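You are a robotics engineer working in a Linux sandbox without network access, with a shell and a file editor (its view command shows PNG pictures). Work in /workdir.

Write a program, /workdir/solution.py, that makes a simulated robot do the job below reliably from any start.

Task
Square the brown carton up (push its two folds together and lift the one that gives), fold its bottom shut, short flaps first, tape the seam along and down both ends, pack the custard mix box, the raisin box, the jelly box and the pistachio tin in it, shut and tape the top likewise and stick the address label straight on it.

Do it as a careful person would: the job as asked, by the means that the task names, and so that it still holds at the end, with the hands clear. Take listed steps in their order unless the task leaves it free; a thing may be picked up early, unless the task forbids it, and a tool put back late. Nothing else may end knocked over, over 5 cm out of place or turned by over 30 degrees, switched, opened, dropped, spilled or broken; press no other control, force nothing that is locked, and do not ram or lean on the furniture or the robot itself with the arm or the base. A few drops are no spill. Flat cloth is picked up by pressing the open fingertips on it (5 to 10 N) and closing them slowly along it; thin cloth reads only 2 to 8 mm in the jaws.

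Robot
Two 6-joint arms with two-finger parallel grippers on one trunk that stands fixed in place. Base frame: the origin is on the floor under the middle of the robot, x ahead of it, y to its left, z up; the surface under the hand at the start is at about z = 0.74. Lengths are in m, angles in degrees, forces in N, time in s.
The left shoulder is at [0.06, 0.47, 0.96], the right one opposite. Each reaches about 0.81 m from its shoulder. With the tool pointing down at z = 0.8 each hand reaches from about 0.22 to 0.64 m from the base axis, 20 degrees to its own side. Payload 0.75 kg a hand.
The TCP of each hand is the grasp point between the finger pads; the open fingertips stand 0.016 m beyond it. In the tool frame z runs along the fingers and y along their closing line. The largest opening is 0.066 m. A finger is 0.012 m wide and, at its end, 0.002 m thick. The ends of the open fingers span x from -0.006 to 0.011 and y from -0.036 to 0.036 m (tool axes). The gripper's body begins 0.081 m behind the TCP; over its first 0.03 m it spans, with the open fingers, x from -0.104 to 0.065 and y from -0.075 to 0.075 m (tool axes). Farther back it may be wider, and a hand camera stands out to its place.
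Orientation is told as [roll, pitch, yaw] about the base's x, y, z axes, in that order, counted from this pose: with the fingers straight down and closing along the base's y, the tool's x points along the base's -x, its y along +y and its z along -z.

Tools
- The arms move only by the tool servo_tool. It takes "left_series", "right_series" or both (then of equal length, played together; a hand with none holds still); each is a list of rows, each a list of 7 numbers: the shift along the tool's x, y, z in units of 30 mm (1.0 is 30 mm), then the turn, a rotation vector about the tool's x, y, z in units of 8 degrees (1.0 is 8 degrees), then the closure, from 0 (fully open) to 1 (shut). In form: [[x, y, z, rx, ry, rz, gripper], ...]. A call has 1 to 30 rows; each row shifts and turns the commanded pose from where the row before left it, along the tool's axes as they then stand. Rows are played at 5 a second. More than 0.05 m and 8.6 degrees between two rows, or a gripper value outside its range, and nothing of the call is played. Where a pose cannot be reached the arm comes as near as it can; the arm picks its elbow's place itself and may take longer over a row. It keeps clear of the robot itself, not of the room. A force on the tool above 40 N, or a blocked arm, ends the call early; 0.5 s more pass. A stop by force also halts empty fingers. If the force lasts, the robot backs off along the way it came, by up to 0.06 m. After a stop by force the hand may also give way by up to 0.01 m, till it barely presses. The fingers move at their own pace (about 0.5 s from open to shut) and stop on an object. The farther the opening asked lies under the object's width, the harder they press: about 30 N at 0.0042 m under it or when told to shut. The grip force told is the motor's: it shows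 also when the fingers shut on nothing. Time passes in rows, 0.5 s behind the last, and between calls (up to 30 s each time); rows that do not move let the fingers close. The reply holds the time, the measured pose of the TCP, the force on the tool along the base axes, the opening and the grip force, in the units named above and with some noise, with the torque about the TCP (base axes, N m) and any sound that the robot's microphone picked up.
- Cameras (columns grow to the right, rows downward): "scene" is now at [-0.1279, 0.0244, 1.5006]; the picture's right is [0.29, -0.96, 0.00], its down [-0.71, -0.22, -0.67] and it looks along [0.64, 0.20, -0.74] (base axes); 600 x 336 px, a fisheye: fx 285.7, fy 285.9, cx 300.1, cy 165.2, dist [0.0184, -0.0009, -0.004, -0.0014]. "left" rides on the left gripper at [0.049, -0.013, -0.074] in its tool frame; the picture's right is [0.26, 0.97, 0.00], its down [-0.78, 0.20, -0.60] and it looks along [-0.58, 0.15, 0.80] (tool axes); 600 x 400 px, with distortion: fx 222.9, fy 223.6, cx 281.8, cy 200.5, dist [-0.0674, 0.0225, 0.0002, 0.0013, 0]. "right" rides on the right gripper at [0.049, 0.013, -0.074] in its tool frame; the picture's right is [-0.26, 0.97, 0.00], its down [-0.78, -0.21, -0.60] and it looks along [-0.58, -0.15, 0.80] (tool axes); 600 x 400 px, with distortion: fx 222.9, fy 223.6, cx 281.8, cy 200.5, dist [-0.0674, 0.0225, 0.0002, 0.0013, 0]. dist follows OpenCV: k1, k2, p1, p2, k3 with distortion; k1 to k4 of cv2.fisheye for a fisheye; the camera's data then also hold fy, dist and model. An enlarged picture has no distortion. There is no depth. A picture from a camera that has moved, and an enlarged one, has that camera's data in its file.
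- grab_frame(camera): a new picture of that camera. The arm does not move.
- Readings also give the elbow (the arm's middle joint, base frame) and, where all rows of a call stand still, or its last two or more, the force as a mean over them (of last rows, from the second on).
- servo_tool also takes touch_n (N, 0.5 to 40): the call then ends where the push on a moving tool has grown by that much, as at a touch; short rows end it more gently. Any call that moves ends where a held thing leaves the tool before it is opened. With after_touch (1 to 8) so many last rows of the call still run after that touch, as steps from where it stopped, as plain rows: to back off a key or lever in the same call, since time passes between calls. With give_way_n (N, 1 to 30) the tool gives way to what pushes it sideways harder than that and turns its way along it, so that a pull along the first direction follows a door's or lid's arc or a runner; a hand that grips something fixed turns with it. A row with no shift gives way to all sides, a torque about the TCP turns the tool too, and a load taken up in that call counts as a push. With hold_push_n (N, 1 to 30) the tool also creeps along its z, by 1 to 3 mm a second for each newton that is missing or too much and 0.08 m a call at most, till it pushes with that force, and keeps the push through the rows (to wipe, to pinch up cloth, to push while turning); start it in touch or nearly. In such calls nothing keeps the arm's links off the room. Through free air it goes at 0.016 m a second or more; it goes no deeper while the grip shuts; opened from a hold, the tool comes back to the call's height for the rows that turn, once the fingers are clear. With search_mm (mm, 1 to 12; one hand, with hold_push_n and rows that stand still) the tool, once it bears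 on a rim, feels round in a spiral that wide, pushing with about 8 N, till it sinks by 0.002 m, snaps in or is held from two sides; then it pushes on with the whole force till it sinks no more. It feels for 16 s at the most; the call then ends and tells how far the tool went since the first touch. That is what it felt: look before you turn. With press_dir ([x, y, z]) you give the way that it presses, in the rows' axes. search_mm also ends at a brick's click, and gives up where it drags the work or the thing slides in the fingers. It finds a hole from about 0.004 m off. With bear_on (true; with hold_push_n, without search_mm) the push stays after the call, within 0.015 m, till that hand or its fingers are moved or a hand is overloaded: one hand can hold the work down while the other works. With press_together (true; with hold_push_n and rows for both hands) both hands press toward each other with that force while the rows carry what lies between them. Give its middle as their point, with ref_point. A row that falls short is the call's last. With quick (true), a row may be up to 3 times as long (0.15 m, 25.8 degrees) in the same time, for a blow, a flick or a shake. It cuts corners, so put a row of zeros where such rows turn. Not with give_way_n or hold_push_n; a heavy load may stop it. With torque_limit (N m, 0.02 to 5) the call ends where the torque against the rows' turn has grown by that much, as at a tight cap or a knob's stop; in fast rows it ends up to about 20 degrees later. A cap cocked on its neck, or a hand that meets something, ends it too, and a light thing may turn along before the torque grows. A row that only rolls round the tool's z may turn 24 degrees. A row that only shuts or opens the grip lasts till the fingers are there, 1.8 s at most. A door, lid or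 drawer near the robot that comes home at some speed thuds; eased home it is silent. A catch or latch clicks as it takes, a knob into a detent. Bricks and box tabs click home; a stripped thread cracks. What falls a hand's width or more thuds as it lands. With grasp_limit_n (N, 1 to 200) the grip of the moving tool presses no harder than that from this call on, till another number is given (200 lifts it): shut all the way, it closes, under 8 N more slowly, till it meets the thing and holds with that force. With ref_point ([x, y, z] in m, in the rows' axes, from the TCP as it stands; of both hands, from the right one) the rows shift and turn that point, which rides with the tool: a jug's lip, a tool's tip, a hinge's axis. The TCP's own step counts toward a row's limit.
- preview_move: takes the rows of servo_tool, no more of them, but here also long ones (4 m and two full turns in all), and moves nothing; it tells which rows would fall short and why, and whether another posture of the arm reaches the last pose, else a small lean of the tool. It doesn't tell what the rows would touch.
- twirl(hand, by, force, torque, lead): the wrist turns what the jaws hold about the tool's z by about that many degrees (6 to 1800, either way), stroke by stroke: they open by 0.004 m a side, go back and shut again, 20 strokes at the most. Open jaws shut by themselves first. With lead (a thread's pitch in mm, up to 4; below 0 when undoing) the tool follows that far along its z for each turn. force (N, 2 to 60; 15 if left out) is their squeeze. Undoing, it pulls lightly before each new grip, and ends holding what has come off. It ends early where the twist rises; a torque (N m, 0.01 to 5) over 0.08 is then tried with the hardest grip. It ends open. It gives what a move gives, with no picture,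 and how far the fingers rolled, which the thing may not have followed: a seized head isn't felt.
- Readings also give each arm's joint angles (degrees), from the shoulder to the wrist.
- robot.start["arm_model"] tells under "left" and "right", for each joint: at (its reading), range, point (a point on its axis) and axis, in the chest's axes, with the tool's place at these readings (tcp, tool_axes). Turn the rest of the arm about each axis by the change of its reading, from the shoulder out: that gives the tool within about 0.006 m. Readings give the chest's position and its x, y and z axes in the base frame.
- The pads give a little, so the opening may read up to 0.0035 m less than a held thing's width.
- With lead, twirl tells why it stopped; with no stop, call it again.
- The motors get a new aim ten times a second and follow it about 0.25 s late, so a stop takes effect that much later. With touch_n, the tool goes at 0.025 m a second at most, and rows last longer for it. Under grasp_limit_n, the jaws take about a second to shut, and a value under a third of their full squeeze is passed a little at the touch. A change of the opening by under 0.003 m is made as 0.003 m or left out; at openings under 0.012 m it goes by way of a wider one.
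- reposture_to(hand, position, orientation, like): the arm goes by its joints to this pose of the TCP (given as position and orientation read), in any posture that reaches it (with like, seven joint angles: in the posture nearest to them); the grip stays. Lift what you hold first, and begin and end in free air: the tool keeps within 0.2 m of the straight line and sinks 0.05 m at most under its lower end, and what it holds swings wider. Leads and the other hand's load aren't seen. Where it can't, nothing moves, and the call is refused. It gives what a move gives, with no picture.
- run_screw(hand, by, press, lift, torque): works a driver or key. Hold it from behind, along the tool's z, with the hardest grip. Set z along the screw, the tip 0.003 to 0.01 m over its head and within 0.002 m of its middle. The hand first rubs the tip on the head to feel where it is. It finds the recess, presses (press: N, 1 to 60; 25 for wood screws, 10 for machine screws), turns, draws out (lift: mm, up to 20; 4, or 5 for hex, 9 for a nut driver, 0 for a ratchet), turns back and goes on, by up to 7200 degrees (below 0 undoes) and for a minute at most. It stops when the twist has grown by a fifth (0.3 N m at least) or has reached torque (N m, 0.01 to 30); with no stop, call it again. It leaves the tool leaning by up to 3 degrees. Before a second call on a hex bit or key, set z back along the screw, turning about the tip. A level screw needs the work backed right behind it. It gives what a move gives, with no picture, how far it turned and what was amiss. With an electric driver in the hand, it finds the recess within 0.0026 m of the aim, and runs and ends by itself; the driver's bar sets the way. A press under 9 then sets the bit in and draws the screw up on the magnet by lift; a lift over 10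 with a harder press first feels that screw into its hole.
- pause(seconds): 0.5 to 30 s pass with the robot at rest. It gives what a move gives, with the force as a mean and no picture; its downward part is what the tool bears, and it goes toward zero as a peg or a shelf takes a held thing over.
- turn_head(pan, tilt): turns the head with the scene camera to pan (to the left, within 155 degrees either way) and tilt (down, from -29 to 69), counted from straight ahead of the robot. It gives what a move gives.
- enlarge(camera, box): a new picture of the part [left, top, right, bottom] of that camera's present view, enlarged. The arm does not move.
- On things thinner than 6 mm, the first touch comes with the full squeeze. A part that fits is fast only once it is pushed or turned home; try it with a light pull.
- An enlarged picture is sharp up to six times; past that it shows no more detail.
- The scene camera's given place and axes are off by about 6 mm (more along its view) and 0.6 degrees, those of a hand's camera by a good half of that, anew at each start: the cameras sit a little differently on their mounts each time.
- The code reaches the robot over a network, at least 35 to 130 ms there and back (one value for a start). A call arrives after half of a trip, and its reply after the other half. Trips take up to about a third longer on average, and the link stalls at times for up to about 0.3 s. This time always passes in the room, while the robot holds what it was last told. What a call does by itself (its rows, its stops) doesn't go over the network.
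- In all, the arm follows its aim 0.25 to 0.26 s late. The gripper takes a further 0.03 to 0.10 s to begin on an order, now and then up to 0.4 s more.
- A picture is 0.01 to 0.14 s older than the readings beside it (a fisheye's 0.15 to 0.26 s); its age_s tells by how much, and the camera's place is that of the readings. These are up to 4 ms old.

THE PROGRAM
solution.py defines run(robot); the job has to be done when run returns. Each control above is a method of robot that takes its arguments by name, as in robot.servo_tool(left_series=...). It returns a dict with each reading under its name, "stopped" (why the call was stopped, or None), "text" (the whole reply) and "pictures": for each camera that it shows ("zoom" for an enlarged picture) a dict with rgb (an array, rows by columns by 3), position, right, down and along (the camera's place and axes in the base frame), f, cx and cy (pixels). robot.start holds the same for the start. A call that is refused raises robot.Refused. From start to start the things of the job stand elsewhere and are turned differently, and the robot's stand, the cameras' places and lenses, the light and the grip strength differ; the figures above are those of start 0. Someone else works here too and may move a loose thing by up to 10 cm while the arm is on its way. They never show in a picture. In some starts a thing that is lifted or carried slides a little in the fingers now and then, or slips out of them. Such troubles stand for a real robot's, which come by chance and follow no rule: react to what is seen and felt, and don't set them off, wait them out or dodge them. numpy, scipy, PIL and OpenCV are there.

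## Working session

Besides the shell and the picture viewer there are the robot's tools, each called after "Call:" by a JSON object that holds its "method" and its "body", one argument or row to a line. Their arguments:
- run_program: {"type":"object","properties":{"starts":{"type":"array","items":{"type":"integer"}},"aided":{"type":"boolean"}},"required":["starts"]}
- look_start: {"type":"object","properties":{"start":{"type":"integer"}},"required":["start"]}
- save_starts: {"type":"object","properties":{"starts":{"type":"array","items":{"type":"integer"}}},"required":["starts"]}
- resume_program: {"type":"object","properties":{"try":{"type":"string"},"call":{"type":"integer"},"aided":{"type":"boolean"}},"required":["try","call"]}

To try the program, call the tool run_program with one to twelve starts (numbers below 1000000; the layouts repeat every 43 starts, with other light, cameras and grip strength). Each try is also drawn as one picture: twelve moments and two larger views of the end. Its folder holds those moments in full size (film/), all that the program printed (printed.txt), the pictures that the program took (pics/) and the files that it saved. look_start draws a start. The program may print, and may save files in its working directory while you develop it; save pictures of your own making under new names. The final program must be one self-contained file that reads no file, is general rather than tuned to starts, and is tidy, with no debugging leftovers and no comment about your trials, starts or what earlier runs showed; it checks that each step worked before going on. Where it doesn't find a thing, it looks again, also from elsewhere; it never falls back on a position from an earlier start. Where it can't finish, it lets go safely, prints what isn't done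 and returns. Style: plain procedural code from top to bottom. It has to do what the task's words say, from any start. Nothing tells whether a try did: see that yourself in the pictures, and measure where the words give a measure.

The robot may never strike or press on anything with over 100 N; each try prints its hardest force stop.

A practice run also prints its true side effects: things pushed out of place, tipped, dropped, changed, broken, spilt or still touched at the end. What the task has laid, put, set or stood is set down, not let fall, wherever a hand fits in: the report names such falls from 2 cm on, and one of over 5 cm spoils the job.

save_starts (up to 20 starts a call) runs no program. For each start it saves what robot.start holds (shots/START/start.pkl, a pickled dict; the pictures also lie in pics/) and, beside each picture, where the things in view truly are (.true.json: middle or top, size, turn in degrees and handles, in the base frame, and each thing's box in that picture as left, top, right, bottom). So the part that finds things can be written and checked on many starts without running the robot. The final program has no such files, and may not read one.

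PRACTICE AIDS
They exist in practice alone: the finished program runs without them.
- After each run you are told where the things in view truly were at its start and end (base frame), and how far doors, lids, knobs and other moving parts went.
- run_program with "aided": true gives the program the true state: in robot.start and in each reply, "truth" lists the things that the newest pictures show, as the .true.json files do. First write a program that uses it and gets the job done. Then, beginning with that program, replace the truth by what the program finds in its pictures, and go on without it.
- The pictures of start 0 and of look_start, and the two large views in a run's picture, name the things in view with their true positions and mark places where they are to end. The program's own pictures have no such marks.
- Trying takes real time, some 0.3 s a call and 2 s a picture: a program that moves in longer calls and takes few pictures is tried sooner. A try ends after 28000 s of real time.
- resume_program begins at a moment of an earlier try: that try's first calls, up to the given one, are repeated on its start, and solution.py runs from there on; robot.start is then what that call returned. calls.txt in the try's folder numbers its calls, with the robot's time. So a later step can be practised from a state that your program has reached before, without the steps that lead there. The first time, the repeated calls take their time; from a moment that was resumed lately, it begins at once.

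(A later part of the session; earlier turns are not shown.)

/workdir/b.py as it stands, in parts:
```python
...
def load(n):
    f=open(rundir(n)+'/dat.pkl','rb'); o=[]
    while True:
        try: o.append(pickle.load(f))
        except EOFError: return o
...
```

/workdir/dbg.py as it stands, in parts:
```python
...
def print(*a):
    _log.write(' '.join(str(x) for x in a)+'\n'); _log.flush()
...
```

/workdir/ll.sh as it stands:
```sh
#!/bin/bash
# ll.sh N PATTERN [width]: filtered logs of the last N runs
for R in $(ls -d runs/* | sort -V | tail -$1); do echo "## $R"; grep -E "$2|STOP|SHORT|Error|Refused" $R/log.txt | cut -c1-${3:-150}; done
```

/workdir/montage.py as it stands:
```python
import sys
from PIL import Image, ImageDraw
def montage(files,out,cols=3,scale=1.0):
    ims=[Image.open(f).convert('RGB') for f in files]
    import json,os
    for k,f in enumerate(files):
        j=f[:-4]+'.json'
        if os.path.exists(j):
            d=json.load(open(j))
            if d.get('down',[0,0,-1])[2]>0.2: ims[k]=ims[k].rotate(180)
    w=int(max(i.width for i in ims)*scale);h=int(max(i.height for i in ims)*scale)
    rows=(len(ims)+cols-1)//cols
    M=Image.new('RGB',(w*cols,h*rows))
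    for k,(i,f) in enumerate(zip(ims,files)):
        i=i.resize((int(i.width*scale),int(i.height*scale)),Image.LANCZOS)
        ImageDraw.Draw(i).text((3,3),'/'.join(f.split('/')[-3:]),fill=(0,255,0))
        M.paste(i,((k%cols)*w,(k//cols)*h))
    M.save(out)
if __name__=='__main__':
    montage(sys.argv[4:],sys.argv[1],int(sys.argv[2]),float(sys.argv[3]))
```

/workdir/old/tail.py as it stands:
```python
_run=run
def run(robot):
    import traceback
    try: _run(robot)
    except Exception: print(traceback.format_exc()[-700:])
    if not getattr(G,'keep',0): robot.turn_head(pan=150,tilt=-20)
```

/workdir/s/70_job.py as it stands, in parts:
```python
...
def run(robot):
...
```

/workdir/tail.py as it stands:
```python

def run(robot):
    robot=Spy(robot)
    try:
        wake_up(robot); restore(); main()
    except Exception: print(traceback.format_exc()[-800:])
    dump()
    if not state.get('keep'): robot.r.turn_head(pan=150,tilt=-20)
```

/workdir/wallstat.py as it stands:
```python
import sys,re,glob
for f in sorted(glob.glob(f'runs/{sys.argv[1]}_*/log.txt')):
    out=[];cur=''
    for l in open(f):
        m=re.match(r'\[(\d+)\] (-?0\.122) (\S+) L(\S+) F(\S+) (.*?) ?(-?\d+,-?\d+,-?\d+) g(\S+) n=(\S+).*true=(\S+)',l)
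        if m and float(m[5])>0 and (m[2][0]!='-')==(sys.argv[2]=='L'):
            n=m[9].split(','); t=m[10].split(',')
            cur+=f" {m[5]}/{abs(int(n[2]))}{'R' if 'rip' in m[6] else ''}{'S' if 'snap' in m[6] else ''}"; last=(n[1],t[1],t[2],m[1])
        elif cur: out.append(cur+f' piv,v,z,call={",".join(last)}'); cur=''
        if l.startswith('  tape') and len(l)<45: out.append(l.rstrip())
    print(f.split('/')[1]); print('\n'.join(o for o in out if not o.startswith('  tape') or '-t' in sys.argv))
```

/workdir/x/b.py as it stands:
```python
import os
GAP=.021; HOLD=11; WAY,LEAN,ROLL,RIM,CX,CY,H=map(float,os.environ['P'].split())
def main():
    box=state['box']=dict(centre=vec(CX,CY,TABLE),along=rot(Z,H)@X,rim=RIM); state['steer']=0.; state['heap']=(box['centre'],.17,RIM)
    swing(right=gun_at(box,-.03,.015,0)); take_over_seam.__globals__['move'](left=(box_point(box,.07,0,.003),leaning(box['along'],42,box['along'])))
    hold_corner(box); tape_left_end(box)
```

```bash
cd /workdir && ./ll.sh 12 'TROUBLE|GAVE|END|^LAB|SHORT|Error|STOP.*force on|^board|^room' 200 | grep -v "^STOP.*touch"
```

```text
## runs/110_start2
board [ 0.4056 -0.0505 81.    ]
room 0.23
SHORT 581 [('left hand out of reach, approached as far as the arm can', "row 10 (row 10: the arm can't take that pose from this posture; short by 0.011 m and 7.0 degrees)")]
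SHORT 725 [('right hand out of reach, approached as far as the arm can', "row 4 (row 4: the arm would meet the robot's body; short by 0.009 m and 0.0 degrees)")]
TROUBLE [726] take the label: it found no way there; nothing moved _answer:53<call:67<f:2161<reposture:328<skip_ahead:259
SHORT 728 [('right hand out of reach, approached as far as the arm can', "row 1 (row 1: the arm would meet the robot's body; short by 0.041 m and 1.0 degrees)")]
TROUBLE [728] draw the right hand back: it found no way there; nothing moved _answer:53<call:67<f:2161<reposture:328<skip_ahead:259
SHORT 730 [('right hand out of reach, approached as far as the arm can', "row 1 (row 1: the arm would meet the robot's body; short by 0.04 m and 1.0 degrees)")]
TROUBLE [730] draw the right hand back: it found no way there; nothing moved _answer:53<call:67<f:2161<reposture:328<skip_ahead:259
SHORT 732 [('right hand out of reach, approached as far as the arm can', "row 1 (row 1: the arm would meet the robot's body; short by 0.04 m and 1.0 degrees)")]
TROUBLE [732] draw the right hand back: it found no way there; nothing moved _answer:53<call:67<f:2161<reposture:328<skip_ahead:259
SHORT 737 [('right hand out of reach, approached as far as the arm can', "row 1 (row 1: the arm would meet the robot's body; short by 0.034 m and 3.0 degrees)")]
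LAB uvz=95,-66,110 yaw=-20 tilt=0 z=[0.85, 0.85] c=366,-224
SHORT 815 [('right hand out of reach, approached as far as the arm can', "row 5 (row 5: the arm would meet the robot's body; short by 0.009 m and 0.0 degrees)")]
TROUBLE [816] leave the board in its place: it found no way there; nothing moved _answer:53<call:67<f:2161<reposture:328<skip_ahead:259
SHORT 818 [('right hand out of reach, approached as far as the arm can', "row 1 (row 1: the arm would meet the robot's body; short by 0.032 m and 1.0 degrees)")]
SHORT 838 [('right hand out of reach, approached as far as the arm can', "row 5 (row 5: the arm would meet the robot's body; short by 0.007 m and 0.0 degrees)")]
TROUBLE [839] leave the board in its place: it found no way there; nothing moved _answer:53<call:67<f:2161<reposture:328<skip_ahead:259
SHORT 841 [('right hand out of reach, approached as far as the arm can', "row 1 (row 1: the arm would meet the robot's body; short by 0.035 m and 1.0 degrees)")]
TROUBLE [841] draw the right hand back: it found no way there; nothing moved _answer:53<call:67<f:2161<reposture:328<skip_ahead:259
SHORT 843 [('right hand out of reach, approached as far as the arm can', "row 1 (row 1: the arm would meet the robot's body; short by 0.035 m and 1.0 degrees)")]
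TROUBLE [843] draw the right hand back: it found no way there; nothing moved _answer:53<call:67<f:2161<reposture:328<skip_ahead:259
SHORT 845 [('right hand out of reach, approached as far as the arm can', "row 1 (row 1: the arm would meet the robot's body; short by 0.035 m and 1.0 degrees)")]
TROUBLE [845] draw the right hand back: it found no way there; nothing moved _answer:53<call:67<f:2161<reposture:328<skip_ahead:259
SHORT 850 [('right hand out of reach, approached as far as the arm can', "row 1 (row 1: the arm would meet the robot's body; short by 0.028 m and 1.0 degrees)")]
SHORT 865 [('right hand out of reach, approached as far as the arm can', "row 5 (row 5: the arm would meet the robot's body; short by 0.006 m and 0.0 degrees)")]
TROUBLE [866] leave the board in its place: it found no way there; nothing moved _answer:53<call:67<f:2161<reposture:328<skip_ahead:259
SHORT 868 [('right hand out of reach, approached as far as the arm can', "row 1 (row 1: the arm would meet the robot's body; short by 0.036 m and 1.0 degrees)")]
TROUBLE [868] draw the right hand back: it found no way there; nothing moved _answer:53<call:67<f:2161<reposture:328<skip_ahead:259
SHORT 870 [('right hand out of reach, approached as far as the arm can', "row 1 (row 1: the arm would meet the robot's body; short by 0.036 m and 1.0 degrees)")]
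TROUBLE [870] draw the right hand back: it found no way there; nothing moved _answer:53<call:67<f:2161<reposture:328<skip_ahead:259
SHORT 872 [('right hand out of reach, approached as far as the arm can', "row 1 (row 1: the arm would meet the robot's body; short by 0.034 m and 1.0 degrees)")]
TROUBLE [872] draw the right hand back: it found no way there; nothing moved _answer:53<call:67<f:2161<reposture:328<skip_ahead:259
SHORT 877 [('right hand out of reach, approached as far as the arm can', "row 1 (row 1: the arm would meet the robot's body; short by 0.028 m and 1.0 degrees)")]
SHORT 892 [('right hand out of reach, approached as far as the arm can', "row 5 (row 5: the arm would meet the robot's body; short by 0.011 m and 0.0 degrees)")]
TROUBLE [893] leave the board in its place: it found no way there; nothing moved _answer:53<call:67<f:2161<reposture:328<skip_ahead:259
SHORT 895 [('right hand out of reach, approached as far as the arm can', "row 1 (row 1: the arm would meet the robot's body; short by 0.032 m and 1.0 degrees)")]
SHORT 915 [('right hand out of reach, approached as far as the arm can', "row 5 (row 5: the arm would meet the robot's body; short by 0.009 m and 0.0 degrees)")]
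TROUBLE [916] leave the board in its place: it found no way there; nothing moved _answer:53<call:67<f:2161<reposture:328<skip_ahead:259
SHORT 918 [('right hand out of reach, approached as far as the arm can', "row 1 (row 1: the arm would meet the robot's body; short by 0.034 m and 1.0 degrees)")]
SHORT 938 [('right hand out of reach, approached as far as the arm can', "row 5 (row 5: the arm would meet the robot's body; short by 0.01 m and 0.0 degrees)")]
TROUBLE [939] leave the board in its place: it found no way there; nothing moved _answer:53<call:67<f:2161<reposture:328<skip_ahead:259
SHORT 941 [('right hand out of reach, approached as far as the arm can', "row 1 (row 1: the arm would meet the robot's body; short by 0.034 m and 1.0 degrees)")]
GAVE UP
## runs/110_start44
LAB uvz=0,-34,110 yaw=0 tilt=0 z=[0.85, 0.85] c=373,-208
== END [743] t=1231.2
## runs/110_start45
board [ 0.4058 -0.0491 81.    ]
room 0.23
SHORT 174 [('left hand out of reach, approached as far as the arm can', "row 15 (row 15: the arm can't take that pose from this posture; short by 0.002 m and 3.0 degrees)")]
STOP 437 stopped in row 6 (left hand): the held thing left the tool; the commanded pose is now the measured one
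TROUBLE [437] pack the pistachio tin: a move was stopped in row 6 (left hand): the held thing left the tool; the commanded pose is now the measured one play:244<swing:319<set_down:1742<hand_over:1763<
STOP 462 stopped in row 4 (left hand): the held thing left the tool; the commanded pose is now the measured one
TROUBLE [462] pack the pistachio tin: a move was stopped in row 4 (left hand): the held thing left the tool; the commanded pose is now the measured one play:244<move:279<take_goods:1732<pack:1803<atte
SHORT 785 [('right hand out of reach, approached as far as the arm can', "row 3 (row 3: the arm would meet the robot's body; short by 0.003 m and 0.0 degrees)")]
TROUBLE [786] take the label: it found no way there; nothing moved _answer:53<call:67<f:2161<reposture:328<skip_ahead:259
SHORT 788 [('right hand out of reach, approached as far as the arm can', "row 1 (row 1: the arm would meet the robot's body; short by 0.029 m and 0.0 degrees)")]
TROUBLE [788] draw the right hand back: it found no way there; nothing moved _answer:53<call:67<f:2161<reposture:328<skip_ahead:259
SHORT 790 [('right hand out of reach, approached as far as the arm can', "row 1 (row 1: the arm would meet the robot's body; short by 0.03 m and 0.0 degrees)")]
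TROUBLE [790] draw the right hand back: it found no way there; nothing moved _answer:53<call:67<f:2161<reposture:328<skip_ahead:259
SHORT 792 [('right hand out of reach, approached as far as the arm can', "row 1 (row 1: the arm would meet the robot's body; short by 0.03 m and 1.0 degrees)")]
TROUBLE [792] draw the right hand back: it found no way there; nothing moved _answer:53<call:67<f:2161<reposture:328<skip_ahead:259
SHORT 797 [('right hand out of reach, approached as far as the arm can', "row 1 (row 1: the arm would meet the robot's body; short by 0.023 m and 3.0 degrees)")]
LAB uvz=95,-69,110 yaw=-21 tilt=0 z=[0.85, 0.85] c=365,-222
SHORT 874 [('right hand out of reach, approached as far as the arm can', "row 5 (row 5: the arm would meet the robot's body; short by 0.013 m and 0.0 degrees)")]
TROUBLE [875] leave the board in its place: it found no way there; nothing moved _answer:53<call:67<f:2161<reposture:328<skip_ahead:259
SHORT 877 [('right hand out of reach, approached as far as the arm can', "row 1 (row 1: the arm would meet the robot's body; short by 0.031 m and 1.0 degrees)")]
TROUBLE [877] draw the right hand back: it found no way there; nothing moved _answer:53<call:67<f:2161<reposture:328<skip_ahead:259
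SHORT 879 [('right hand out of reach, approached as far as the arm can', "row 1 (row 1: the arm would meet the robot's body; short by 0.031 m and 1.0 degrees)")]
TROUBLE [879] draw the right hand back: it found no way there; nothing moved _answer:53<call:67<f:2161<reposture:328<skip_ahead:259
SHORT 881 [('right hand out of reach, approached as far as the arm can', "row 1 (row 1: the arm would meet the robot's body; short by 0.032 m and 1.0 degrees)")]
TROUBLE [881] draw the right hand back: it found no way there; nothing moved _answer:53<call:67<f:2161<reposture:328<skip_ahead:259
SHORT 886 [('right hand out of reach, approached as far as the arm can', "row 1 (row 1: the arm would meet the robot's body; short by 0.024 m and 1.0 degrees)")]
SHORT 901 [('right hand out of reach, approached as far as the arm can', "row 5 (row 5: the arm would meet the robot's body; short by 0.012 m and 0.0 degrees)")]
TROUBLE [902] leave the board in its place: it found no way there; nothing moved _answer:53<call:67<f:2161<reposture:328<skip_ahead:259
SHORT 904 [('right hand out of reach, approached as far as the arm can', "row 1 (row 1: the arm would meet the robot's body; short by 0.032 m and 1.0 degrees)")]
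TROUBLE [904] draw the right hand back: it found no way there; nothing moved _answer:53<call:67<f:2161<reposture:328<skip_ahead:259
SHORT 906 [('right hand out of reach, approached as far as the arm can', "row 1 (row 1: the arm would meet the robot's body; short by 0.032 m and 1.0 degrees)")]
TROUBLE [906] draw the right hand back: it found no way there; nothing moved _answer:53<call:67<f:2161<reposture:328<skip_ahead:259
SHORT 908 [('right hand out of reach, approached as far as the arm can', "row 1 (row 1: the arm would meet the robot's body; short by 0.032 m and 1.0 degrees)")]
TROUBLE [908] draw the right hand back: it found no way there; nothing moved _answer:53<call:67<f:2161<reposture:328<skip_ahead:259
SHORT 913 [('right hand out of reach, approached as far as the arm can', "row 1 (row 1: the arm would meet the robot's body; short by 0.024 m and 1.0 degrees)")]
SHORT 928 [('right hand out of reach, approached as far as the arm can', "row 5 (row 5: the arm would meet the robot's body; short by 0.014 m and 0.0 degrees)")]
TROUBLE [929] leave the board in its place: it found no way there; nothing moved _answer:53<call:67<f:2161<reposture:328<skip_ahead:259
SHORT 931 [('right hand out of reach, approached as far as the arm can', "row 1 (row 1: the arm would meet the robot's body; short by 0.031 m and 1.0 degrees)")]
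TROUBLE [931] draw the right hand back: it found no way there; nothing moved _answer:53<call:67<f:2161<reposture:328<skip_ahead:259
SHORT 933 [('right hand out of reach, approached as far as the arm can', "row 1 (row 1: the arm would meet the robot's body; short by 0.031 m and 1.0 degrees)")]
TROUBLE [933] draw the right hand back: it found no way there; nothing moved _answer:53<call:67<f:2161<reposture:328<skip_ahead:259
SHORT 935 [('right hand out of reach, approached as far as the arm can', "row 1 (row 1: the arm would meet the robot's body; short by 0.031 m and 1.0 degrees)")]
TROUBLE [935] draw the right hand back: it found no way there; nothing moved _answer:53<call:67<f:2161<reposture:328<skip_ahead:259
SHORT 940 [('right hand out of reach, approached as far as the arm can', "row 1 (row 1: the arm would meet the robot's body; short by 0.023 m and 1.0 degrees)")]
SHORT 955 [('right hand out of reach, approached as far as the arm can', "row 5 (row 5: the arm would meet the robot's body; short by 0.014 m and 0.0 degrees)")]
TROUBLE [956] leave the board in its place: it found no way there; nothing moved _answer:53<call:67<f:2161<reposture:328<skip_ahead:259
SHORT 958 [('right hand out of reach, approached as far as the arm can', "row 1 (row 1: the arm would meet the robot's body; short by 0.031 m and 1.0 degrees)")]
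TROUBLE [958] draw the right hand back: it found no way there; nothing moved _answer:53<call:67<f:2161<reposture:328<skip_ahead:259
SHORT 960 [('right hand out of reach, approached as far as the arm can', "row 1 (row 1: the arm would meet the robot's body; short by 0.031 m and 1.0 degrees)")]
TROUBLE [960] draw the right hand back: it found no way there; nothing moved _answer:53<call:67<f:2161<reposture:328<skip_ahead:259
SHORT 962 [('right hand out of reach, approached as far as the arm can', "row 1 (row 1: the arm would meet the robot's body; short by 0.032 m and 1.0 degrees)")]
TROUBLE [962] draw the right hand back: it found no way there; nothing moved _answer:53<call:67<f:2161<reposture:328<skip_ahead:259
SHORT 967 [('right hand out of reach, approached as far as the arm can', "row 1 (row 1: the arm would meet the robot's body; short by 0.024 m and 1.0 degrees)")]
SHORT 982 [('right hand out of reach, approached as far as the arm can', "row 5 (row 5: the arm would meet the robot's body; short by 0.012 m and 0.0 degrees)")]
TROUBLE [983] leave the board in its place: it found no way there; nothing moved _answer:53<call:67<f:2161<reposture:328<skip_ahead:259
SHORT 985 [('right hand out of reach, approached as far as the arm can', "row 1 (row 1: the arm would meet the robot's body; short by 0.032 m and 1.0 degrees)")]
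TROUBLE [985] draw the right hand back: it found no way there; nothing moved _answer:53<call:67<f:2161<reposture:328<skip_ahead:259
SHORT 987 [('right hand out of reach, approached as far as the arm can', "row 1 (row 1: the arm would meet the robot's body; short by 0.032 m and 1.0 degrees)")]
TROUBLE [987] draw the right hand back: it found no way there; nothing moved _answer:53<call:67<f:2161<reposture:328<skip_ahead:259
SHORT 989 [('right hand out of reach, approached as far as the arm can', "row 1 (row 1: the arm would meet the robot's body; short by 0.032 m and 1.0 degrees)")]
TROUBLE [989] draw the right hand back: it found no way there; nothing moved _answer:53<call:67<f:2161<reposture:328<skip_ahead:259
SHORT 994 [('right hand out of reach, approached as far as the arm can', "row 1 (row 1: the arm would meet the robot's body; short by 0.025 m and 1.0 degrees)")]
SHORT 1009 [('right hand out of reach, approached as far as the arm can', "row 5 (row 5: the arm would meet the robot's body; short by 0.01 m and 0.0 degrees)")]
TROUBLE [1010] leave the board in its place: it found no way there; nothing moved _answer:53<call:67<f:2161<reposture:328<skip_ahead:259
SHORT 1012 [('right hand out of reach, approached as far as the arm can', "row 1 (row 1: the arm would meet the robot's body; short by 0.033 m and 1.0 degrees)")]
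TROUBLE [1012] draw the right hand back: it found no way there; nothing moved _answer:53<call:67<f:2161<reposture:328<skip_ahead:259
SHORT 1014 [('right hand out of reach, approached as far as the arm can', "row 1 (row 1: the arm would meet the robot's body; short by 0.033 m and 1.0 degrees)")]
TROUBLE [1014] draw the right hand back: it found no way there; nothing moved _answer:53<call:67<f:2161<reposture:328<skip_ahead:259
SHORT 1016 [('right hand out of reach, approached as far as the arm can', "row 1 (row 1: the arm would meet the robot's body; short by 0.033 m and 1.0 degrees)")]
TROUBLE [1016] draw the right hand back: it found no way there; nothing moved _answer:53<call:67<f:2161<reposture:328<skip_ahead:259
SHORT 1021 [('right hand out of reach, approached as far as the arm can', "row 1 (row 1: the arm would meet the robot's body; short by 0.026 m and 1.0 degrees)")]
GAVE UP
## runs/110_start48
TROUBLE [255] shut and tape the bottom: the tape gun has slipped in the fingers roll:1489<press_wall:1529<<genexpr>:1586<tape_left_end:1586<shut_and_tape:1997
TROUBLE [375] shut and tape the bottom: the tape gun has slipped in the fingers roll:1489<press_wall:1529<<genexpr>:1586<tape_left_end:1586<shut_and_tape:1997
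TROUBLE [515] shut and tape the bottom: the tape gun has slipped in the fingers roll:1489<press_wall:1529<tape_left_end:1574<shut_and_tape:1997<attempt:2085
LAB uvz=2,-30,110 yaw=2 tilt=0 z=[0.85, 0.85] c=368,-224
== END [1125] t=1824.0
## runs/110_start54
LAB uvz=3,-30,110 yaw=2 tilt=0 z=[0.85, 0.85] c=368,-222
== END [735] t=1249.8
## runs/110_start56
SHORT 549 [('left hand out of reach, approached as far as the arm can', "row 11 (row 11: the arm can't take that pose from this posture; short by 0.027 m and 8.0 degrees)")]
LAB uvz=2,-31,110 yaw=0 tilt=0 z=[0.85, 0.851] c=364,-224
== END [722] t=1183.8
## runs/110_start58
LAB uvz=-2,-30,110 yaw=1 tilt=0 z=[0.85, 0.85] c=376,-215
== END [733] t=1218.7
## runs/110_start59
LAB uvz=-1,-25,110 yaw=0 tilt=0 z=[0.85, 0.85] c=368,-212
== END [714] t=1229.2
## runs/110_start60
LAB uvz=0,-28,110 yaw=0 tilt=0 z=[0.85, 0.85] c=373,-220
== END [742] t=1225.6
## runs/110_start61
SHORT 141 [('left hand out of reach, approached as far as the arm can', "row 15 (row 15: the arm can't take that pose from this posture; short by 0.004 m and 7.0 degrees)")]
STOP 180 stopped in row 11 (right hand): the held thing left the tool; the commanded pose is now the measured one
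TROUBLE [180] shut and tape the bottom: a move was stopped in row 11 (right hand): the held thing left the tool; the commanded pose is now the measured one play:244<move:279<take_gun:1427<shut_and_tap
TROUBLE [240] shut and tape the bottom: the tape gun cannot be picked up take_gun:1431<shut_and_tape:1994<attempt:2085
TROUBLE [299] shut and tape the bottom: the tape gun cannot be picked up take_gun:1431<shut_and_tape:1994<attempt:2085
TROUBLE [377] shut and tape the bottom: the tape gun is not to be seen find:674<find_thing:779<take_gun:1408<shut_and_tape:1994<attempt:2085
TROUBLE [436] shut and tape the bottom: the tape gun cannot be picked up take_gun:1431<shut_and_tape:1994<attempt:2085
TROUBLE [498] shut and tape the bottom: the tape gun cannot be picked up take_gun:1431<shut_and_tape:1994<attempt:2085
GAVE UP
## runs/110_start62
SHORT 139 [('left hand out of reach, approached as far as the arm can', "row 14 (row 14: the arm can't take that pose from this posture; short by 0.004 m and 7.0 degrees)")]
LAB uvz=1,-30,110 yaw=1 tilt=0 z=[0.85, 0.851] c=366,-226
== END [726] t=1228.8
## runs/110_start63
SHORT 553 [('left hand out of reach, approached as far as the arm can', "row 11 (row 11: the arm can't take that pose from this posture; short by 0.024 m and 7.0 degrees)")]
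LAB uvz=-2,-31,110 yaw=0 tilt=0 z=[0.85, 0.85] c=380,-203
== END [762] t=1275.5
```

```bash
cd /workdir && python3 wallstat.py 110 L
```

```text
110_start2
 5.3/1R 5.3/1 5.3/1 5.3/2R 5.3/2 5.3/2R 5.3/4 5.3/5S piv,v,z,call=42,-8,-42,282
 5.3/0R 5.3/1 5.3/2 5.3/2R 5.3/2 5.3/2R 5.3/2 5.3/4 5.3/6S piv,v,z,call=44,-10,-42,691
110_start44
 5.3/3R 5.3/4 5.3/5 5.3/5R 5.3/5 5.3/6R 5.3/7 5.1/8S piv,v,z,call=37,6,-42,245
 5.3/3R 5.3/4 5.3/5 5.3/6R 5.3/6 5.3/6R 5.3/7 5.3/8S piv,v,z,call=40,3,-42,661
110_start45
 5.3/4R 5.3/5 5.3/6 5.3/8R 4.8/9 4.4/9R 4.4/10 4.4/10S piv,v,z,call=35,-2,-38,283
 5.3/1R 5.3/0 5.3/0 5.3/0 piv,v,z,call=45,-11,-22,716
 6.3/1R 6.3/1 6.3/1 6.3/1R 6.3/1 6.3/1R 6.3/1 6.3/4S piv,v,z,call=41,-14,-46,751
110_start48
 5.3/6 5.3/11 4.4/13R 4.4/14 4.4/16R 4.4/17 piv,v,z,call=30,-5,-45,255
 5.3/5 5.3/9 4.4/12R 4.4/14 4.4/16R 4.4/17 piv,v,z,call=30,-5,-46,375
 5.3/6 5.3/12R 4.4/15 4.4/17 piv,v,z,call=32,-12,-29,486
 6.3/9R 5.4/14 5.4/18 piv,v,z,call=31,-7,-24,515
 5.3/5 5.3/8R 4.6/9R 4.4/9 4.4/9 4.4/9R 4.4/10 4.4/10S piv,v,z,call=44,-5,-43,638
 5.3/5 5.3/9 4.4/11R 4.4/11 4.4/12 4.4/12R 4.4/13S piv,v,z,call=31,2,-43,1042
110_start54
 5.3/6 5.3/9R 4.4/10R 4.4/11 4.4/10 4.4/11R 4.4/11 4.4/11S piv,v,z,call=42,-1,-43,254
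 5.3/4 5.3/9R 4.4/10R 4.4/10 4.4/10 4.4/10 piv,v,z,call=42,-1,-39,645
 4.8/10R 4.8/10 4.4/10 4.4/10S piv,v,z,call=42,4,-43,655
110_start56
 5.3/3 5.3/4R 5.3/7R 5.2/8 4.5/9 4.4/9R 4.4/9 4.4/9S piv,v,z,call=43,-3,-40,250
 5.3/2 5.3/5 5.3/6R 5.3/7R 5.1/7 5.1/7R 5.1/8 4.5/8S piv,v,z,call=40,3,-42,644
110_start58
 5.3/0R 5.3/0 5.3/1R 5.3/1 5.3/1 5.3/1 piv,v,z,call=47,-6,-43,247
 5.7/1R 5.7/1R 5.3/2 5.3/3 5.3/4S piv,v,z,call=44,3,-43,259
 5.3/1R 5.3/2 5.3/2 5.3/2R 5.3/3 5.3/3R 5.3/4 5.3/6S piv,v,z,call=45,-6,-47,651
110_start59
 5.3/4R 5.3/5 5.3/6 5.3/7R 5.1/8 4.8/8R 4.6/9 4.4/10S piv,v,z,call=35,5,-41,238
 5.3/1R 5.3/3R 5.3/4 5.3/4R 5.3/4 5.3/5R 5.3/6 5.3/7S piv,v,z,call=40,-2,-46,633
110_start60
 5.3/2R 5.3/4 5.3/5 5.3/6R 5.3/6 5.3/7R 5.0/7 4.9/7S piv,v,z,call=46,-6,-41,262
 5.3/2 5.3/3 5.3/5 5.3/8R 4.8/8 4.7/8R 4.7/8 4.8/8S piv,v,z,call=42,-4,-42,661
110_start61

110_start62
 5.3/2R 5.3/3 5.3/4 5.3/6R 5.3/6 5.3/6R 5.3/7 5.2/6S piv,v,z,call=46,-2,-42,248
 5.3/1R 5.3/3 5.3/5R 5.3/6 5.3/6 5.3/6R 5.3/6 5.3/6S piv,v,z,call=46,-2,-43,645
110_start63
 5.3/0R 5.3/1 5.3/1R 5.3/1 5.3/1 5.3/1R 5.3/1 5.3/1 5.3/1S piv,v,z,call=48,-6,-42,256
 5.3/0R 5.3/0 5.3/0 5.3/0 piv,v,z,call=46,-2,-25,642
 6.3/0R 6.3/1 6.3/1 6.3/1R 6.3/0 6.3/1R 6.3/1 6.3/2 6.3/3S piv,v,z,call=45,-6,-45,681
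```

```bash
cd /workdir && grep -n -A14 "^\[17[0-9]\] gun" runs/110_start61/log.txt | cut -c1-200 | head -50; python3 - <<'EOF'
import b
for d in b.load('110_start61'):
    if d[0] in (176,178,179,180,181,182,190,200,210,500):
        t=d[3].get('red tape gun'); print(d[0],{k:v for k,v in t.items() if k not in('box','name')}, d[2].get('right_position'), d[2].get('right_finger_gap'))
EOF
ls runs/110_start61/pics | sed -n 60,90p | tr '\n' ' '; grep -n "^== \|^\[.*\] gun" runs/110_start2/log.txt runs/110_start48/log.txt | cut -c1-120
```

```text
85:[176] gun 0.0218 13.0 |l 340,-151,188 e-1,0,4 F-2,4,22 |r 326,-520,10 e0,2,0 F0,0,2
86:[179] gun 0.0218 32.9 |r 321,-528,164 e-6,-6,-1 F1,0,-7
87-STOP 180 stopped in row 11 (right hand): the held thing left the tool; the commanded pose is now the measured one
88-TROUBLE [180] shut and tape the bottom: a move was stopped in row 11 (right hand): the held thing left the tool; the commanded pose is now the measured one play:244<move:279<take_gun:1427<shut_and_
89-[194] seen 16 scene 378,-213 [121.7  -1.2] 0.76 159
90-[196] seen 17 scene 379,-213 [121.4  -1.   80.4  79.9  86.7  49.3] 0.79 223
91-[198] seen 18 scene 379,-212 [121.3  -0.9  80.5  80.2  85.3  49.3] 0.78 219
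92-[198] stands l=87 r=87 f=52 b=52 w=89.9 c=376,-210,916 -58 |l 327,500,252 e-3,0,-8 F1,0,-2 |r 299,-640,259 e-1,0,-1 F-1,0,1
93-[200] l=90 r=90 f=90 b=90 w=89.9 c=377,-209,916 -58 |r 382,-218,184 e0,-1,0 F1,-1,20
94-[208] seen 19 scene 377,-211 [121.3  -2.4] 0.73 120
95-[210] seen 20 scene 340,-452 [356.2] 0.42 44
96-[212] seen 21 right 319,-434 [364.8] 0.20 26
97-[215] seen 22 scene 341,-452 [356.2] 0.41 45
98-[217] seen 23 right 320,-437 [363.4] 0.17 22
99-[220] seen 24 scene 341,-452 [356.2] 0.40 43
100-[222] seen 25 right 317,-430 [369.1] 0.12 17
176 {'centre': [0.359, -0.493, 0.769], 'size': [0.307, 0.125, 0.058], 'yaw': 15.0, 'tilt': 0, 'foot_top_z': [0.74, 0.798], 'handles': [[0.274, -0.534, 0.769]]} [0.3248, -0.5195, 0.7657] 0.0218
178 {'centre': [0.352, -0.5, 0.892], 'size': [0.307, 0.125, 0.058], 'yaw': 14.0, 'tilt': 47, 'foot_top_z': [0.759, 1.024], 'handles': [[0.294, -0.533, 0.96]]} [0.3188, -0.5259, 0.9199] 0.0218
179 {'centre': [0.352, -0.501, 0.892], 'size': [0.307, 0.125, 0.058], 'yaw': 14.0, 'tilt': 47, 'foot_top_z': [0.76, 1.025], 'handles': [[0.294, -0.533, 0.961]]} [0.319, -0.5266, 0.9206] 0.0218
180 {'centre': [0.352, -0.501, 0.892], 'size': [0.307, 0.125, 0.058], 'yaw': 14.0, 'tilt': 47, 'foot_top_z': [0.76, 1.025], 'handles': [[0.294, -0.533, 0.961]]} [0.4379, -0.4841, 1.0384] 0.0
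181 {'centre': [0.352, -0.501, 0.892], 'size': [0.307, 0.125, 0.058], 'yaw': 14.0, 'tilt': 47, 'foot_top_z': [0.76, 1.025], 'handles': [[0.294, -0.533, 0.961]]} [0.4379, -0.4841, 1.0384] 0.0
182 {'centre': [0.352, -0.501, 0.892], 'size': [0.307, 0.125, 0.058], 'yaw': 14.0, 'tilt': 47, 'foot_top_z': [0.76, 1.025], 'handles': [[0.294, -0.533, 0.961]]} [0.4379, -0.4841, 1.0384] 0.0229
190 {'centre': [0.32, -0.44, 0.789], 'size': [0.307, 0.125, 0.058], 'yaw': 11.0, 'tilt': 90, 'foot_top_z': [0.676, 0.903], 'handles': [[0.228, -0.457, 0.772]]} [0.2993, -0.639, 1.0182] 0.0229
200 {'centre': [0.32, -0.44, 0.789], 'size': [0.307, 0.125, 0.058], 'yaw': 11.0, 'tilt': 90, 'foot_top_z': [0.676, 0.903], 'handles': [[0.228, -0.457, 0.772]]} [0.382, -0.2204, 0.9401] 0.0648
210 {'centre': [0.32, -0.44, 0.789], 'size': [0.307, 0.125, 0.058], 'yaw': 11.0, 'tilt': 90, 'foot_top_z': [0.676, 0.903], 'handles': [[0.228, -0.457, 0.772]]} [0.2987, -0.6374, 1.0203] 0.0659
500 {'centre': [0.32, -0.44, 0.789], 'size': [0.307, 0.125, 0.058], 'yaw': 11.0, 'tilt': 90, 'foot_top_z': [0.676, 0.903], 'handles': [[0.228, -0.457, 0.772]]} [0.3003, -0.6372, 1.0136] 0.0659
059_right.png 062_scene.json 062_scene.png 063_zoom.json 063_zoom.png 064_zoom.json 064_zoom.png 065_zoom.json 065_zoom.png 066_scene.json 066_scene.png 067_zoom.json 067_zoom.png 068_scene.json 068_scene.png 069_zoom.json 069_zoom.png 075_scene.json 075_scene.png 076_zoom.json 076_zoom.png 084_scene.json 084_scene.png 085_zoom.json 085_zoom.png 086_scene.json 086_scene.png 087_zoom.json 087_zoom.png 090_scene.json 090_scene.png runs/110_start2/log.txt:1:== 0 find the things [0] t=0.0
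runs/110_start2/log.txt:16:== 1 make room [51] t=99.1
runs/110_start2/log.txt:23:== 2 square the carton up [70] t=132.1
runs/110_start2/log.txt:58:== 3 shut and tape the bottom [131] t=236.9
runs/110_start2/log.txt:92:[202] gun 0.022 12.8 |l 343,-152,191 e-1,0,7 F-1,2,25 |r 478,-805,9 e-2,1,-1 F-4,2,3
runs/110_start2/log.txt:93:[205] gun 0.0217 32.7 |r 476,-808,162 e-4,-2,-3 F1,-1,-7
runs/110_start2/log.txt:136:== 4 turn the carton over [302] t=496.1
runs/110_start2/log.txt:153:== 5 stand the carton open [350] t=555.6
runs/110_start2/log.txt:168:== 6 pack the custard mix box [383] t=613.2
runs/110_start2/log.txt:183:== 7 pack the pistachio tin [425] t=693.7
runs/110_start2/log.txt:200:== 8 pack the jelly box [476] t=790.7
runs/110_start2/log.txt:215:== 9 pack the raisin box [517] t=866.8
runs/110_start2/log.txt:230:== 10 shut and tape the top [560] t=957.2
runs/110_start2/log.txt:261:[615] gun 0.022 12.2 |l 336,-162,117 e-1,1,7 F-2,4,26 |r 487,-800,8 e-1,2,-2 F-5,3,1
runs/110_start2/log.txt:262:[618] gun 0.0217 32.5 |r 485,-802,159 e-4,0,-6 F1,0,-7
runs/110_start2/log.txt:303:== 11 take the label [711] t=1191.6
runs/110_start2/log.txt:332:== 12 stick the label on [763] t=1248.8
runs/110_start2/log.txt:340:== 13 leave the board in its place [809] t=1332.1
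runs/110_start48/log.txt:1:== 0 find the things [0] t=0.0
runs/110_start48/log.txt:16:== 1 make room [52] t=104.8
runs/110_start48/log.txt:17:== 2 square the carton up [52] t=104.8
runs/110_start48/log.txt:53:== 3 shut and tape the bottom [108] t=211.4
runs/110_start48/log.txt:87:[179] gun 0.022 13.0 |l 343,-149,189 e-2,0,5 F-1,0,24 |r 432,-596,8 e1,2,-2 F0,-1,4
runs/110_start48/log.txt:88:[182] gun 0.022 20.9 |r 428,-600,162 e-3,-2,-3 F1,-1,-7
runs/110_start48/log.txt:133:[297] gun 0.022 13.5 |l 350,-148,189 e0,2,5 F-1,2,24 |r 444,-587,9 e-2,1,-1 F-1,-1,4
runs/110_start48/log.txt:134:[300] gun 0.022 21.4 |r 444,-588,163 e-2,1,-2 F1,0,-7
runs/110_start48/log.txt:180:[416] gun 0.022 12.3 |l 348,-149,189 e1,1,5 F0,1,24 |r 442,-599,9 e-1,1,-1 F2,-1,4
runs/110_start48/log.txt:181:[419] gun 0.022 21.0 |r 439,-599,163 e-4,1,-2 F1,-1,-8
runs/110_start48/log.txt:237:[556] gun 0.022 12.0 |l 347,-150,189 e-1,2,5 F-1,0,23 |r 447,-601,11 e0,1,1 F1,0,5
runs/110_start48/log.txt:238:[559] gun 0.022 20.4 |r 444,-602,164 e-3,0,-1 F1,-1,-7
runs/110_start48/log.txt:282:== 4 turn the carton over [659] t=1022.0
runs/110_start48/log.txt:299:== 5 stand the carton open [707] t=1083.2
runs/110_start48/log.txt:314:== 6 pack the custard mix box [740] t=1142.5
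runs/110_start48/log.txt:329:== 7 pack the pistachio tin [780] t=1222.7
runs/110_start48/log.txt:347:== 8 pack the jelly box [828] t=1319.6
runs/110_start48/log.txt:362:== 9 pack the raisin box [867] t=1395.3
runs/110_start48/log.txt:377:== 10 shut and tape the top [909] t=1488.1
runs/110_start48/log.txt:406:[963] gun 0.022 13.1 |l 338,-159,115 e2,2,5 F-1,3,24 |r 441,-594,8 e-2,2,-2 F-2,1,3
runs/110_start48/log.txt:407:[966] gun 0.022 20.9 |r 438,-597,164 e-5,0,-1 F2,0,-8
runs/110_start48/log.txt:449:== 11 take the label [1064] t=1737.2
runs/110_start48/log.txt:455:== 12 stick the label on [1081] t=1757.1
runs/110_start48/log.txt:463:== 13 leave the board in its place [1125] t=1824.0
runs/110_start48/log.txt:464:== END [1125] t=1824.0
```

```bash
cd /workdir && ls runs/110_start61/pics | awk -F_ '$1>=90' | grep png | head -12 | tr '\n' ' '; python3 - <<'EOF'
import glob,subprocess
f=[x for x in sorted(glob.glob('runs/110_start61/seen_*.jpg'))][19:23]
print(f)
subprocess.run(['python3','montage.py','v/m.png','2','1']+f)
EOF
```

```text
090_scene.png 091_zoom.png 121_scene.png 122_zoom.png 123_scene.png 124_zoom.png 127_scene.png 128_zoom.png 137_scene.png 138_zoom.png 139_scene.png 140_zoom.png ['runs/110_start61/seen_15.jpg', 'runs/110_start61/seen_16.jpg', 'runs/110_start61/seen_17.jpg', 'runs/110_start61/seen_18.jpg']
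```

View /workdir/v/m.png

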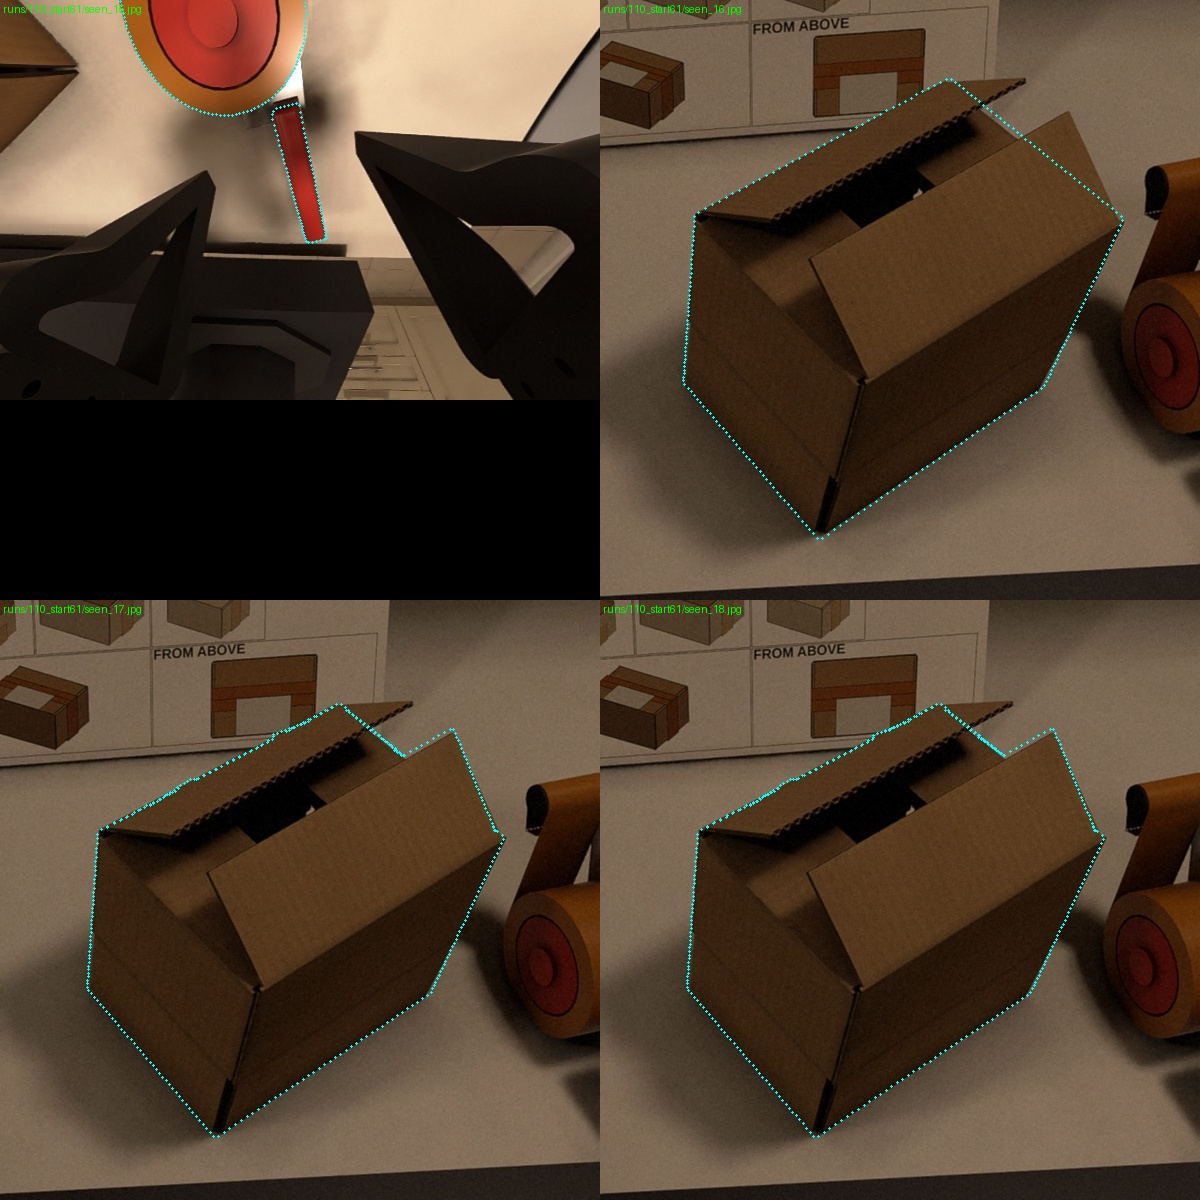

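```bash
cd /workdir && python3 montage.py v/m.png 2 1 runs/110_start61/seen_20.jpg runs/110_start61/seen_21.jpg runs/110_start61/pics/137_scene.png runs/110_start61/seen_23.jpg
```

```text
(no output)
```

View /workdir/v/m.png

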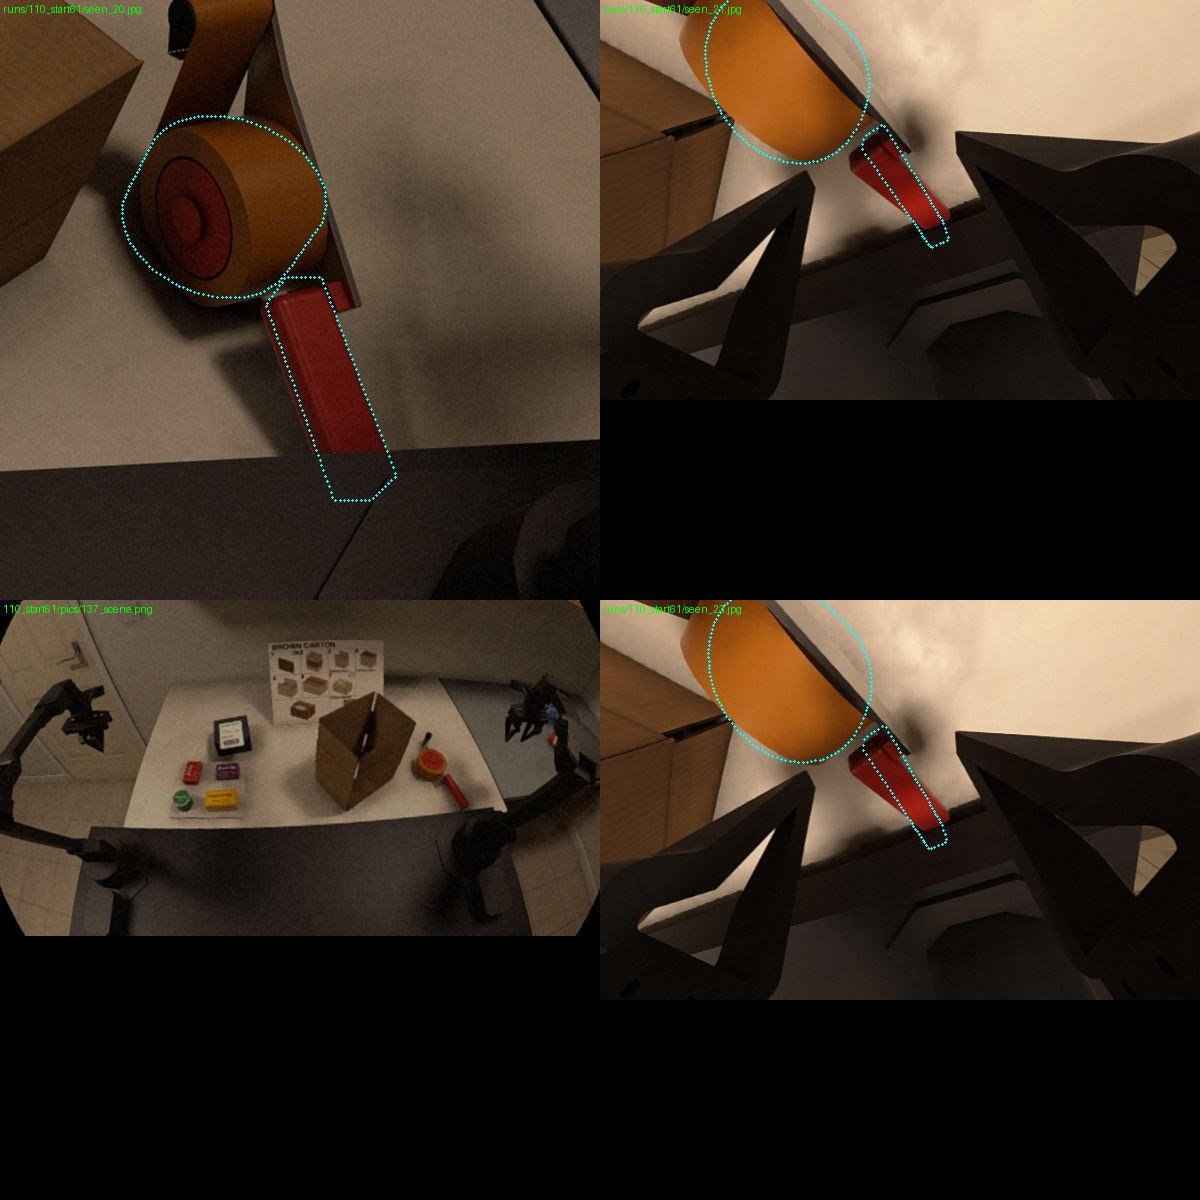

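```bash
cd /workdir && grep -E "^\[(2[3-5][0-9]|6[23][0-9]|10[34][0-9])\] " runs/110_start48/log.txt | cut -c1-150
```

```text
[231] 0.098 0.016 L9 F11.0 rip 97,2,18 g22.0 n=0,43,-1,2,0,-2 s=0.8 st=7,-1,-4 true=96,-4,14 dR=0,-2,0 c=382,-212
[233] 0.100 0.024 L9 F0.0  113,-8,25 g22.0 n=0,41,-1,2,0,-2 s=0.8 st=0,1,-4 true=112,-8,20 dR=-1,0,0 c=382,-212
[235] 0.122 0.018 L45 F0.0  129,2,16 g22.0 n=0,42,-1,3,0,-3 s=0.8 st=-5,1,-2 true=128,-2,13 dR=0,-1,0 c=382,-212
[237] 0.129 -0.002 L69 F0.0  130,-2,-8 g22.0 n=0,40,-1,2,-1,-3 s=0.8 st=-5,-2,1 true=129,1,-10 dR=-1,1,0 c=382,-212
[239] 0.129 -0.002 L69 F0.0  128,0,-7 g22.0 n=0,40,-1,2,-1,-3 s=0.8 st=-4,-2,4 true=126,3,-10 dR=-1,1,0 c=382,-212
[241] 0.129 -0.002 L69 F0.0  128,1,-6 g22.0 n=0,40,-1,2,-1,-3 s=0.8 st=-4,-2,7 true=127,3,-10 dR=-1,1,-1 c=382,-212
[243] 0.129 -0.002 L69 F0.0  130,0,1 g22.0 n=0,40,-1,3,-1,-2 s=0.8 st=-4,-2,5 true=130,4,-3 dR=-1,1,-1 c=382,-212
[245] 0.122 -0.002 L69 F5.3  123,-3,-12 g22.7 n=1,38,-6,2,-1,-3 s=0.8 st=-4,-3,4 true=121,-1,-15 dR=-1,1,0 c=382,-212
[247] 0.122 -0.004 L69 F5.3  124,-4,-15 g23.8 n=3,36,-11,2,-1,-3 s=0.8 st=-4,-3,4 true=121,-6,-18 dR=2,-1,0 c=382,-212
[249] 0.122 -0.013 L69 F4.4 rip 124,-6,-16 g24.5 n=3,34,-13,1,-1,-3 s=0.7 st=-4,-2,3 true=122,-7,-19 dR=3,-1,0 c=382,-212
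[251] 0.122 -0.022 L69 F4.4  124,-5,-24 g25.0 n=5,32,-14,1,-1,-3 s=0.7 st=-4,-2,2 true=122,-5,-28 dR=2,0,0 c=382,-212
[253] 0.122 -0.031 L69 F4.4 rip 125,-3,-35 g25.7 n=5,31,-16,1,-1,-3 s=0.7 st=-4,-1,2 true=121,-6,-37 dR=1,-1,1 c=382,-212
[255] 0.122 -0.040 L69 F4.4  124,-3,-42 g26.3 n=6,30,-17,1,-1,-3 s=0.7 st=-4,-1,2 true=122,-5,-45 dR=2,-1,0 c=382,-212
[620] 0.129 -0.002 L69 F0.0  128,-1,-6 g22.0 n=1,44,-1,3,-1,1 s=0.8 st=-3,6,15 true=126,1,-9 dR=-1,0,0 c=384,-212
[622] 0.129 -0.002 L69 F0.0  130,0,-2 g22.0 n=1,43,-1,3,-1,0 s=0.8 st=-4,5,15 true=129,3,-6 dR=-1,1,0 c=384,-212
[624] 0.122 -0.002 L69 F5.3  123,4,-11 g22.7 n=0,44,-5,3,-1,1 s=0.8 st=-4,5,15 true=121,4,-14 dR=-2,0,0 c=384,-212
[626] 0.122 -0.004 L69 F5.3 rip 125,0,-14 g23.2 n=-1,44,-8,3,-2,2 s=0.8 st=-4,6,15 true=122,1,-16 dR=-2,0,0 c=384,-212
[628] 0.122 -0.013 L69 F4.6 rip 122,3,-15 g23.8 n=0,45,-9,2,-1,2 s=0.8 st=-4,6,15 true=121,0,-18 dR=-1,-1,0 c=384,-212
[630] 0.122 -0.022 L69 F4.4  122,1,-23 g23.9 n=1,45,-9,2,-1,2 s=0.9 st=-4,6,15 true=122,-4,-26 dR=-1,-2,0 c=384,-212
[632] 0.122 -0.031 L69 F4.4  122,-1,-28 g23.9 n=0,45,-9,2,-1,2 s=0.9 st=-4,6,13 true=122,-4,-32 dR=-1,-1,0 c=384,-212
[634] 0.122 -0.040 L69 F4.4 rip 122,-2,-40 g23.9 n=0,45,-9,2,-1,1 s=0.8 st=-4,7,13 true=120,-5,-41 dR=-1,-1,1 c=384,-212
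[636] 0.122 -0.041 L56 F4.4  123,-1,-41 g24.1 n=1,45,-10,2,0,1 s=0.8 st=-4,8,12 true=122,-3,-45 dR=0,-1,0 c=384,-212
[638] 0.122 -0.041 L46 F4.4 snap 126,-3,-39 g24.1 n=1,44,-10,1,0,0 s=0.8 st=-4,8,11 true=125,-5,-43 dR=0,-1,0 c=384,-212
[1030] 0.122 -0.002 L69 F5.3  121,-1,-12 g22.5 n=1,38,-5,0,-1,-2 s=0.8 st=-3,5,15 true=122,-1,-16 dR=-1,0,0 c=368,-224
[1032] 0.122 -0.004 L69 F5.3  122,-3,-13 g23.6 n=2,36,-9,0,-1,-2 s=0.9 st=-3,5,14 true=122,-4,-16 dR=1,-1,0 c=368,-224
[1034] 0.122 -0.013 L69 F4.4 rip 123,-4,-15 g23.8 n=4,34,-11,-1,-1,-2 s=0.8 st=-3,4,14 true=124,-5,-19 dR=1,-1,0 c=368,-224
[1036] 0.122 -0.022 L69 F4.4  122,-5,-23 g23.9 n=4,32,-11,-1,-1,-2 s=0.8 st=-3,5,14 true=122,-5,-26 dR=2,-1,0 c=368,-224
[1038] 0.122 -0.031 L69 F4.4  122,-1,-31 g24.1 n=5,32,-12,-1,-1,-2 s=0.8 st=-3,5,13 true=122,-1,-33 dR=1,-1,0 c=368,-224
[1040] 0.122 -0.040 L69 F4.4 rip 122,0,-39 g24.1 n=5,32,-12,-1,-1,-3 s=0.8 st=-3,4,12 true=122,1,-41 dR=1,0,0 c=368,-224
[1042] 0.122 -0.041 L56 F4.4 snap 122,-2,-40 g24.5 n=5,31,-13,-2,-1,-3 s=0.7 st=-3,5,10 true=122,2,-43 dR=1,0,0 c=368,-224
[1048] lay down n=3,38,-4,-2,-1,-3 s=0.6 true=-329,130,133 dR=-3,5,1 c=368,-224
```

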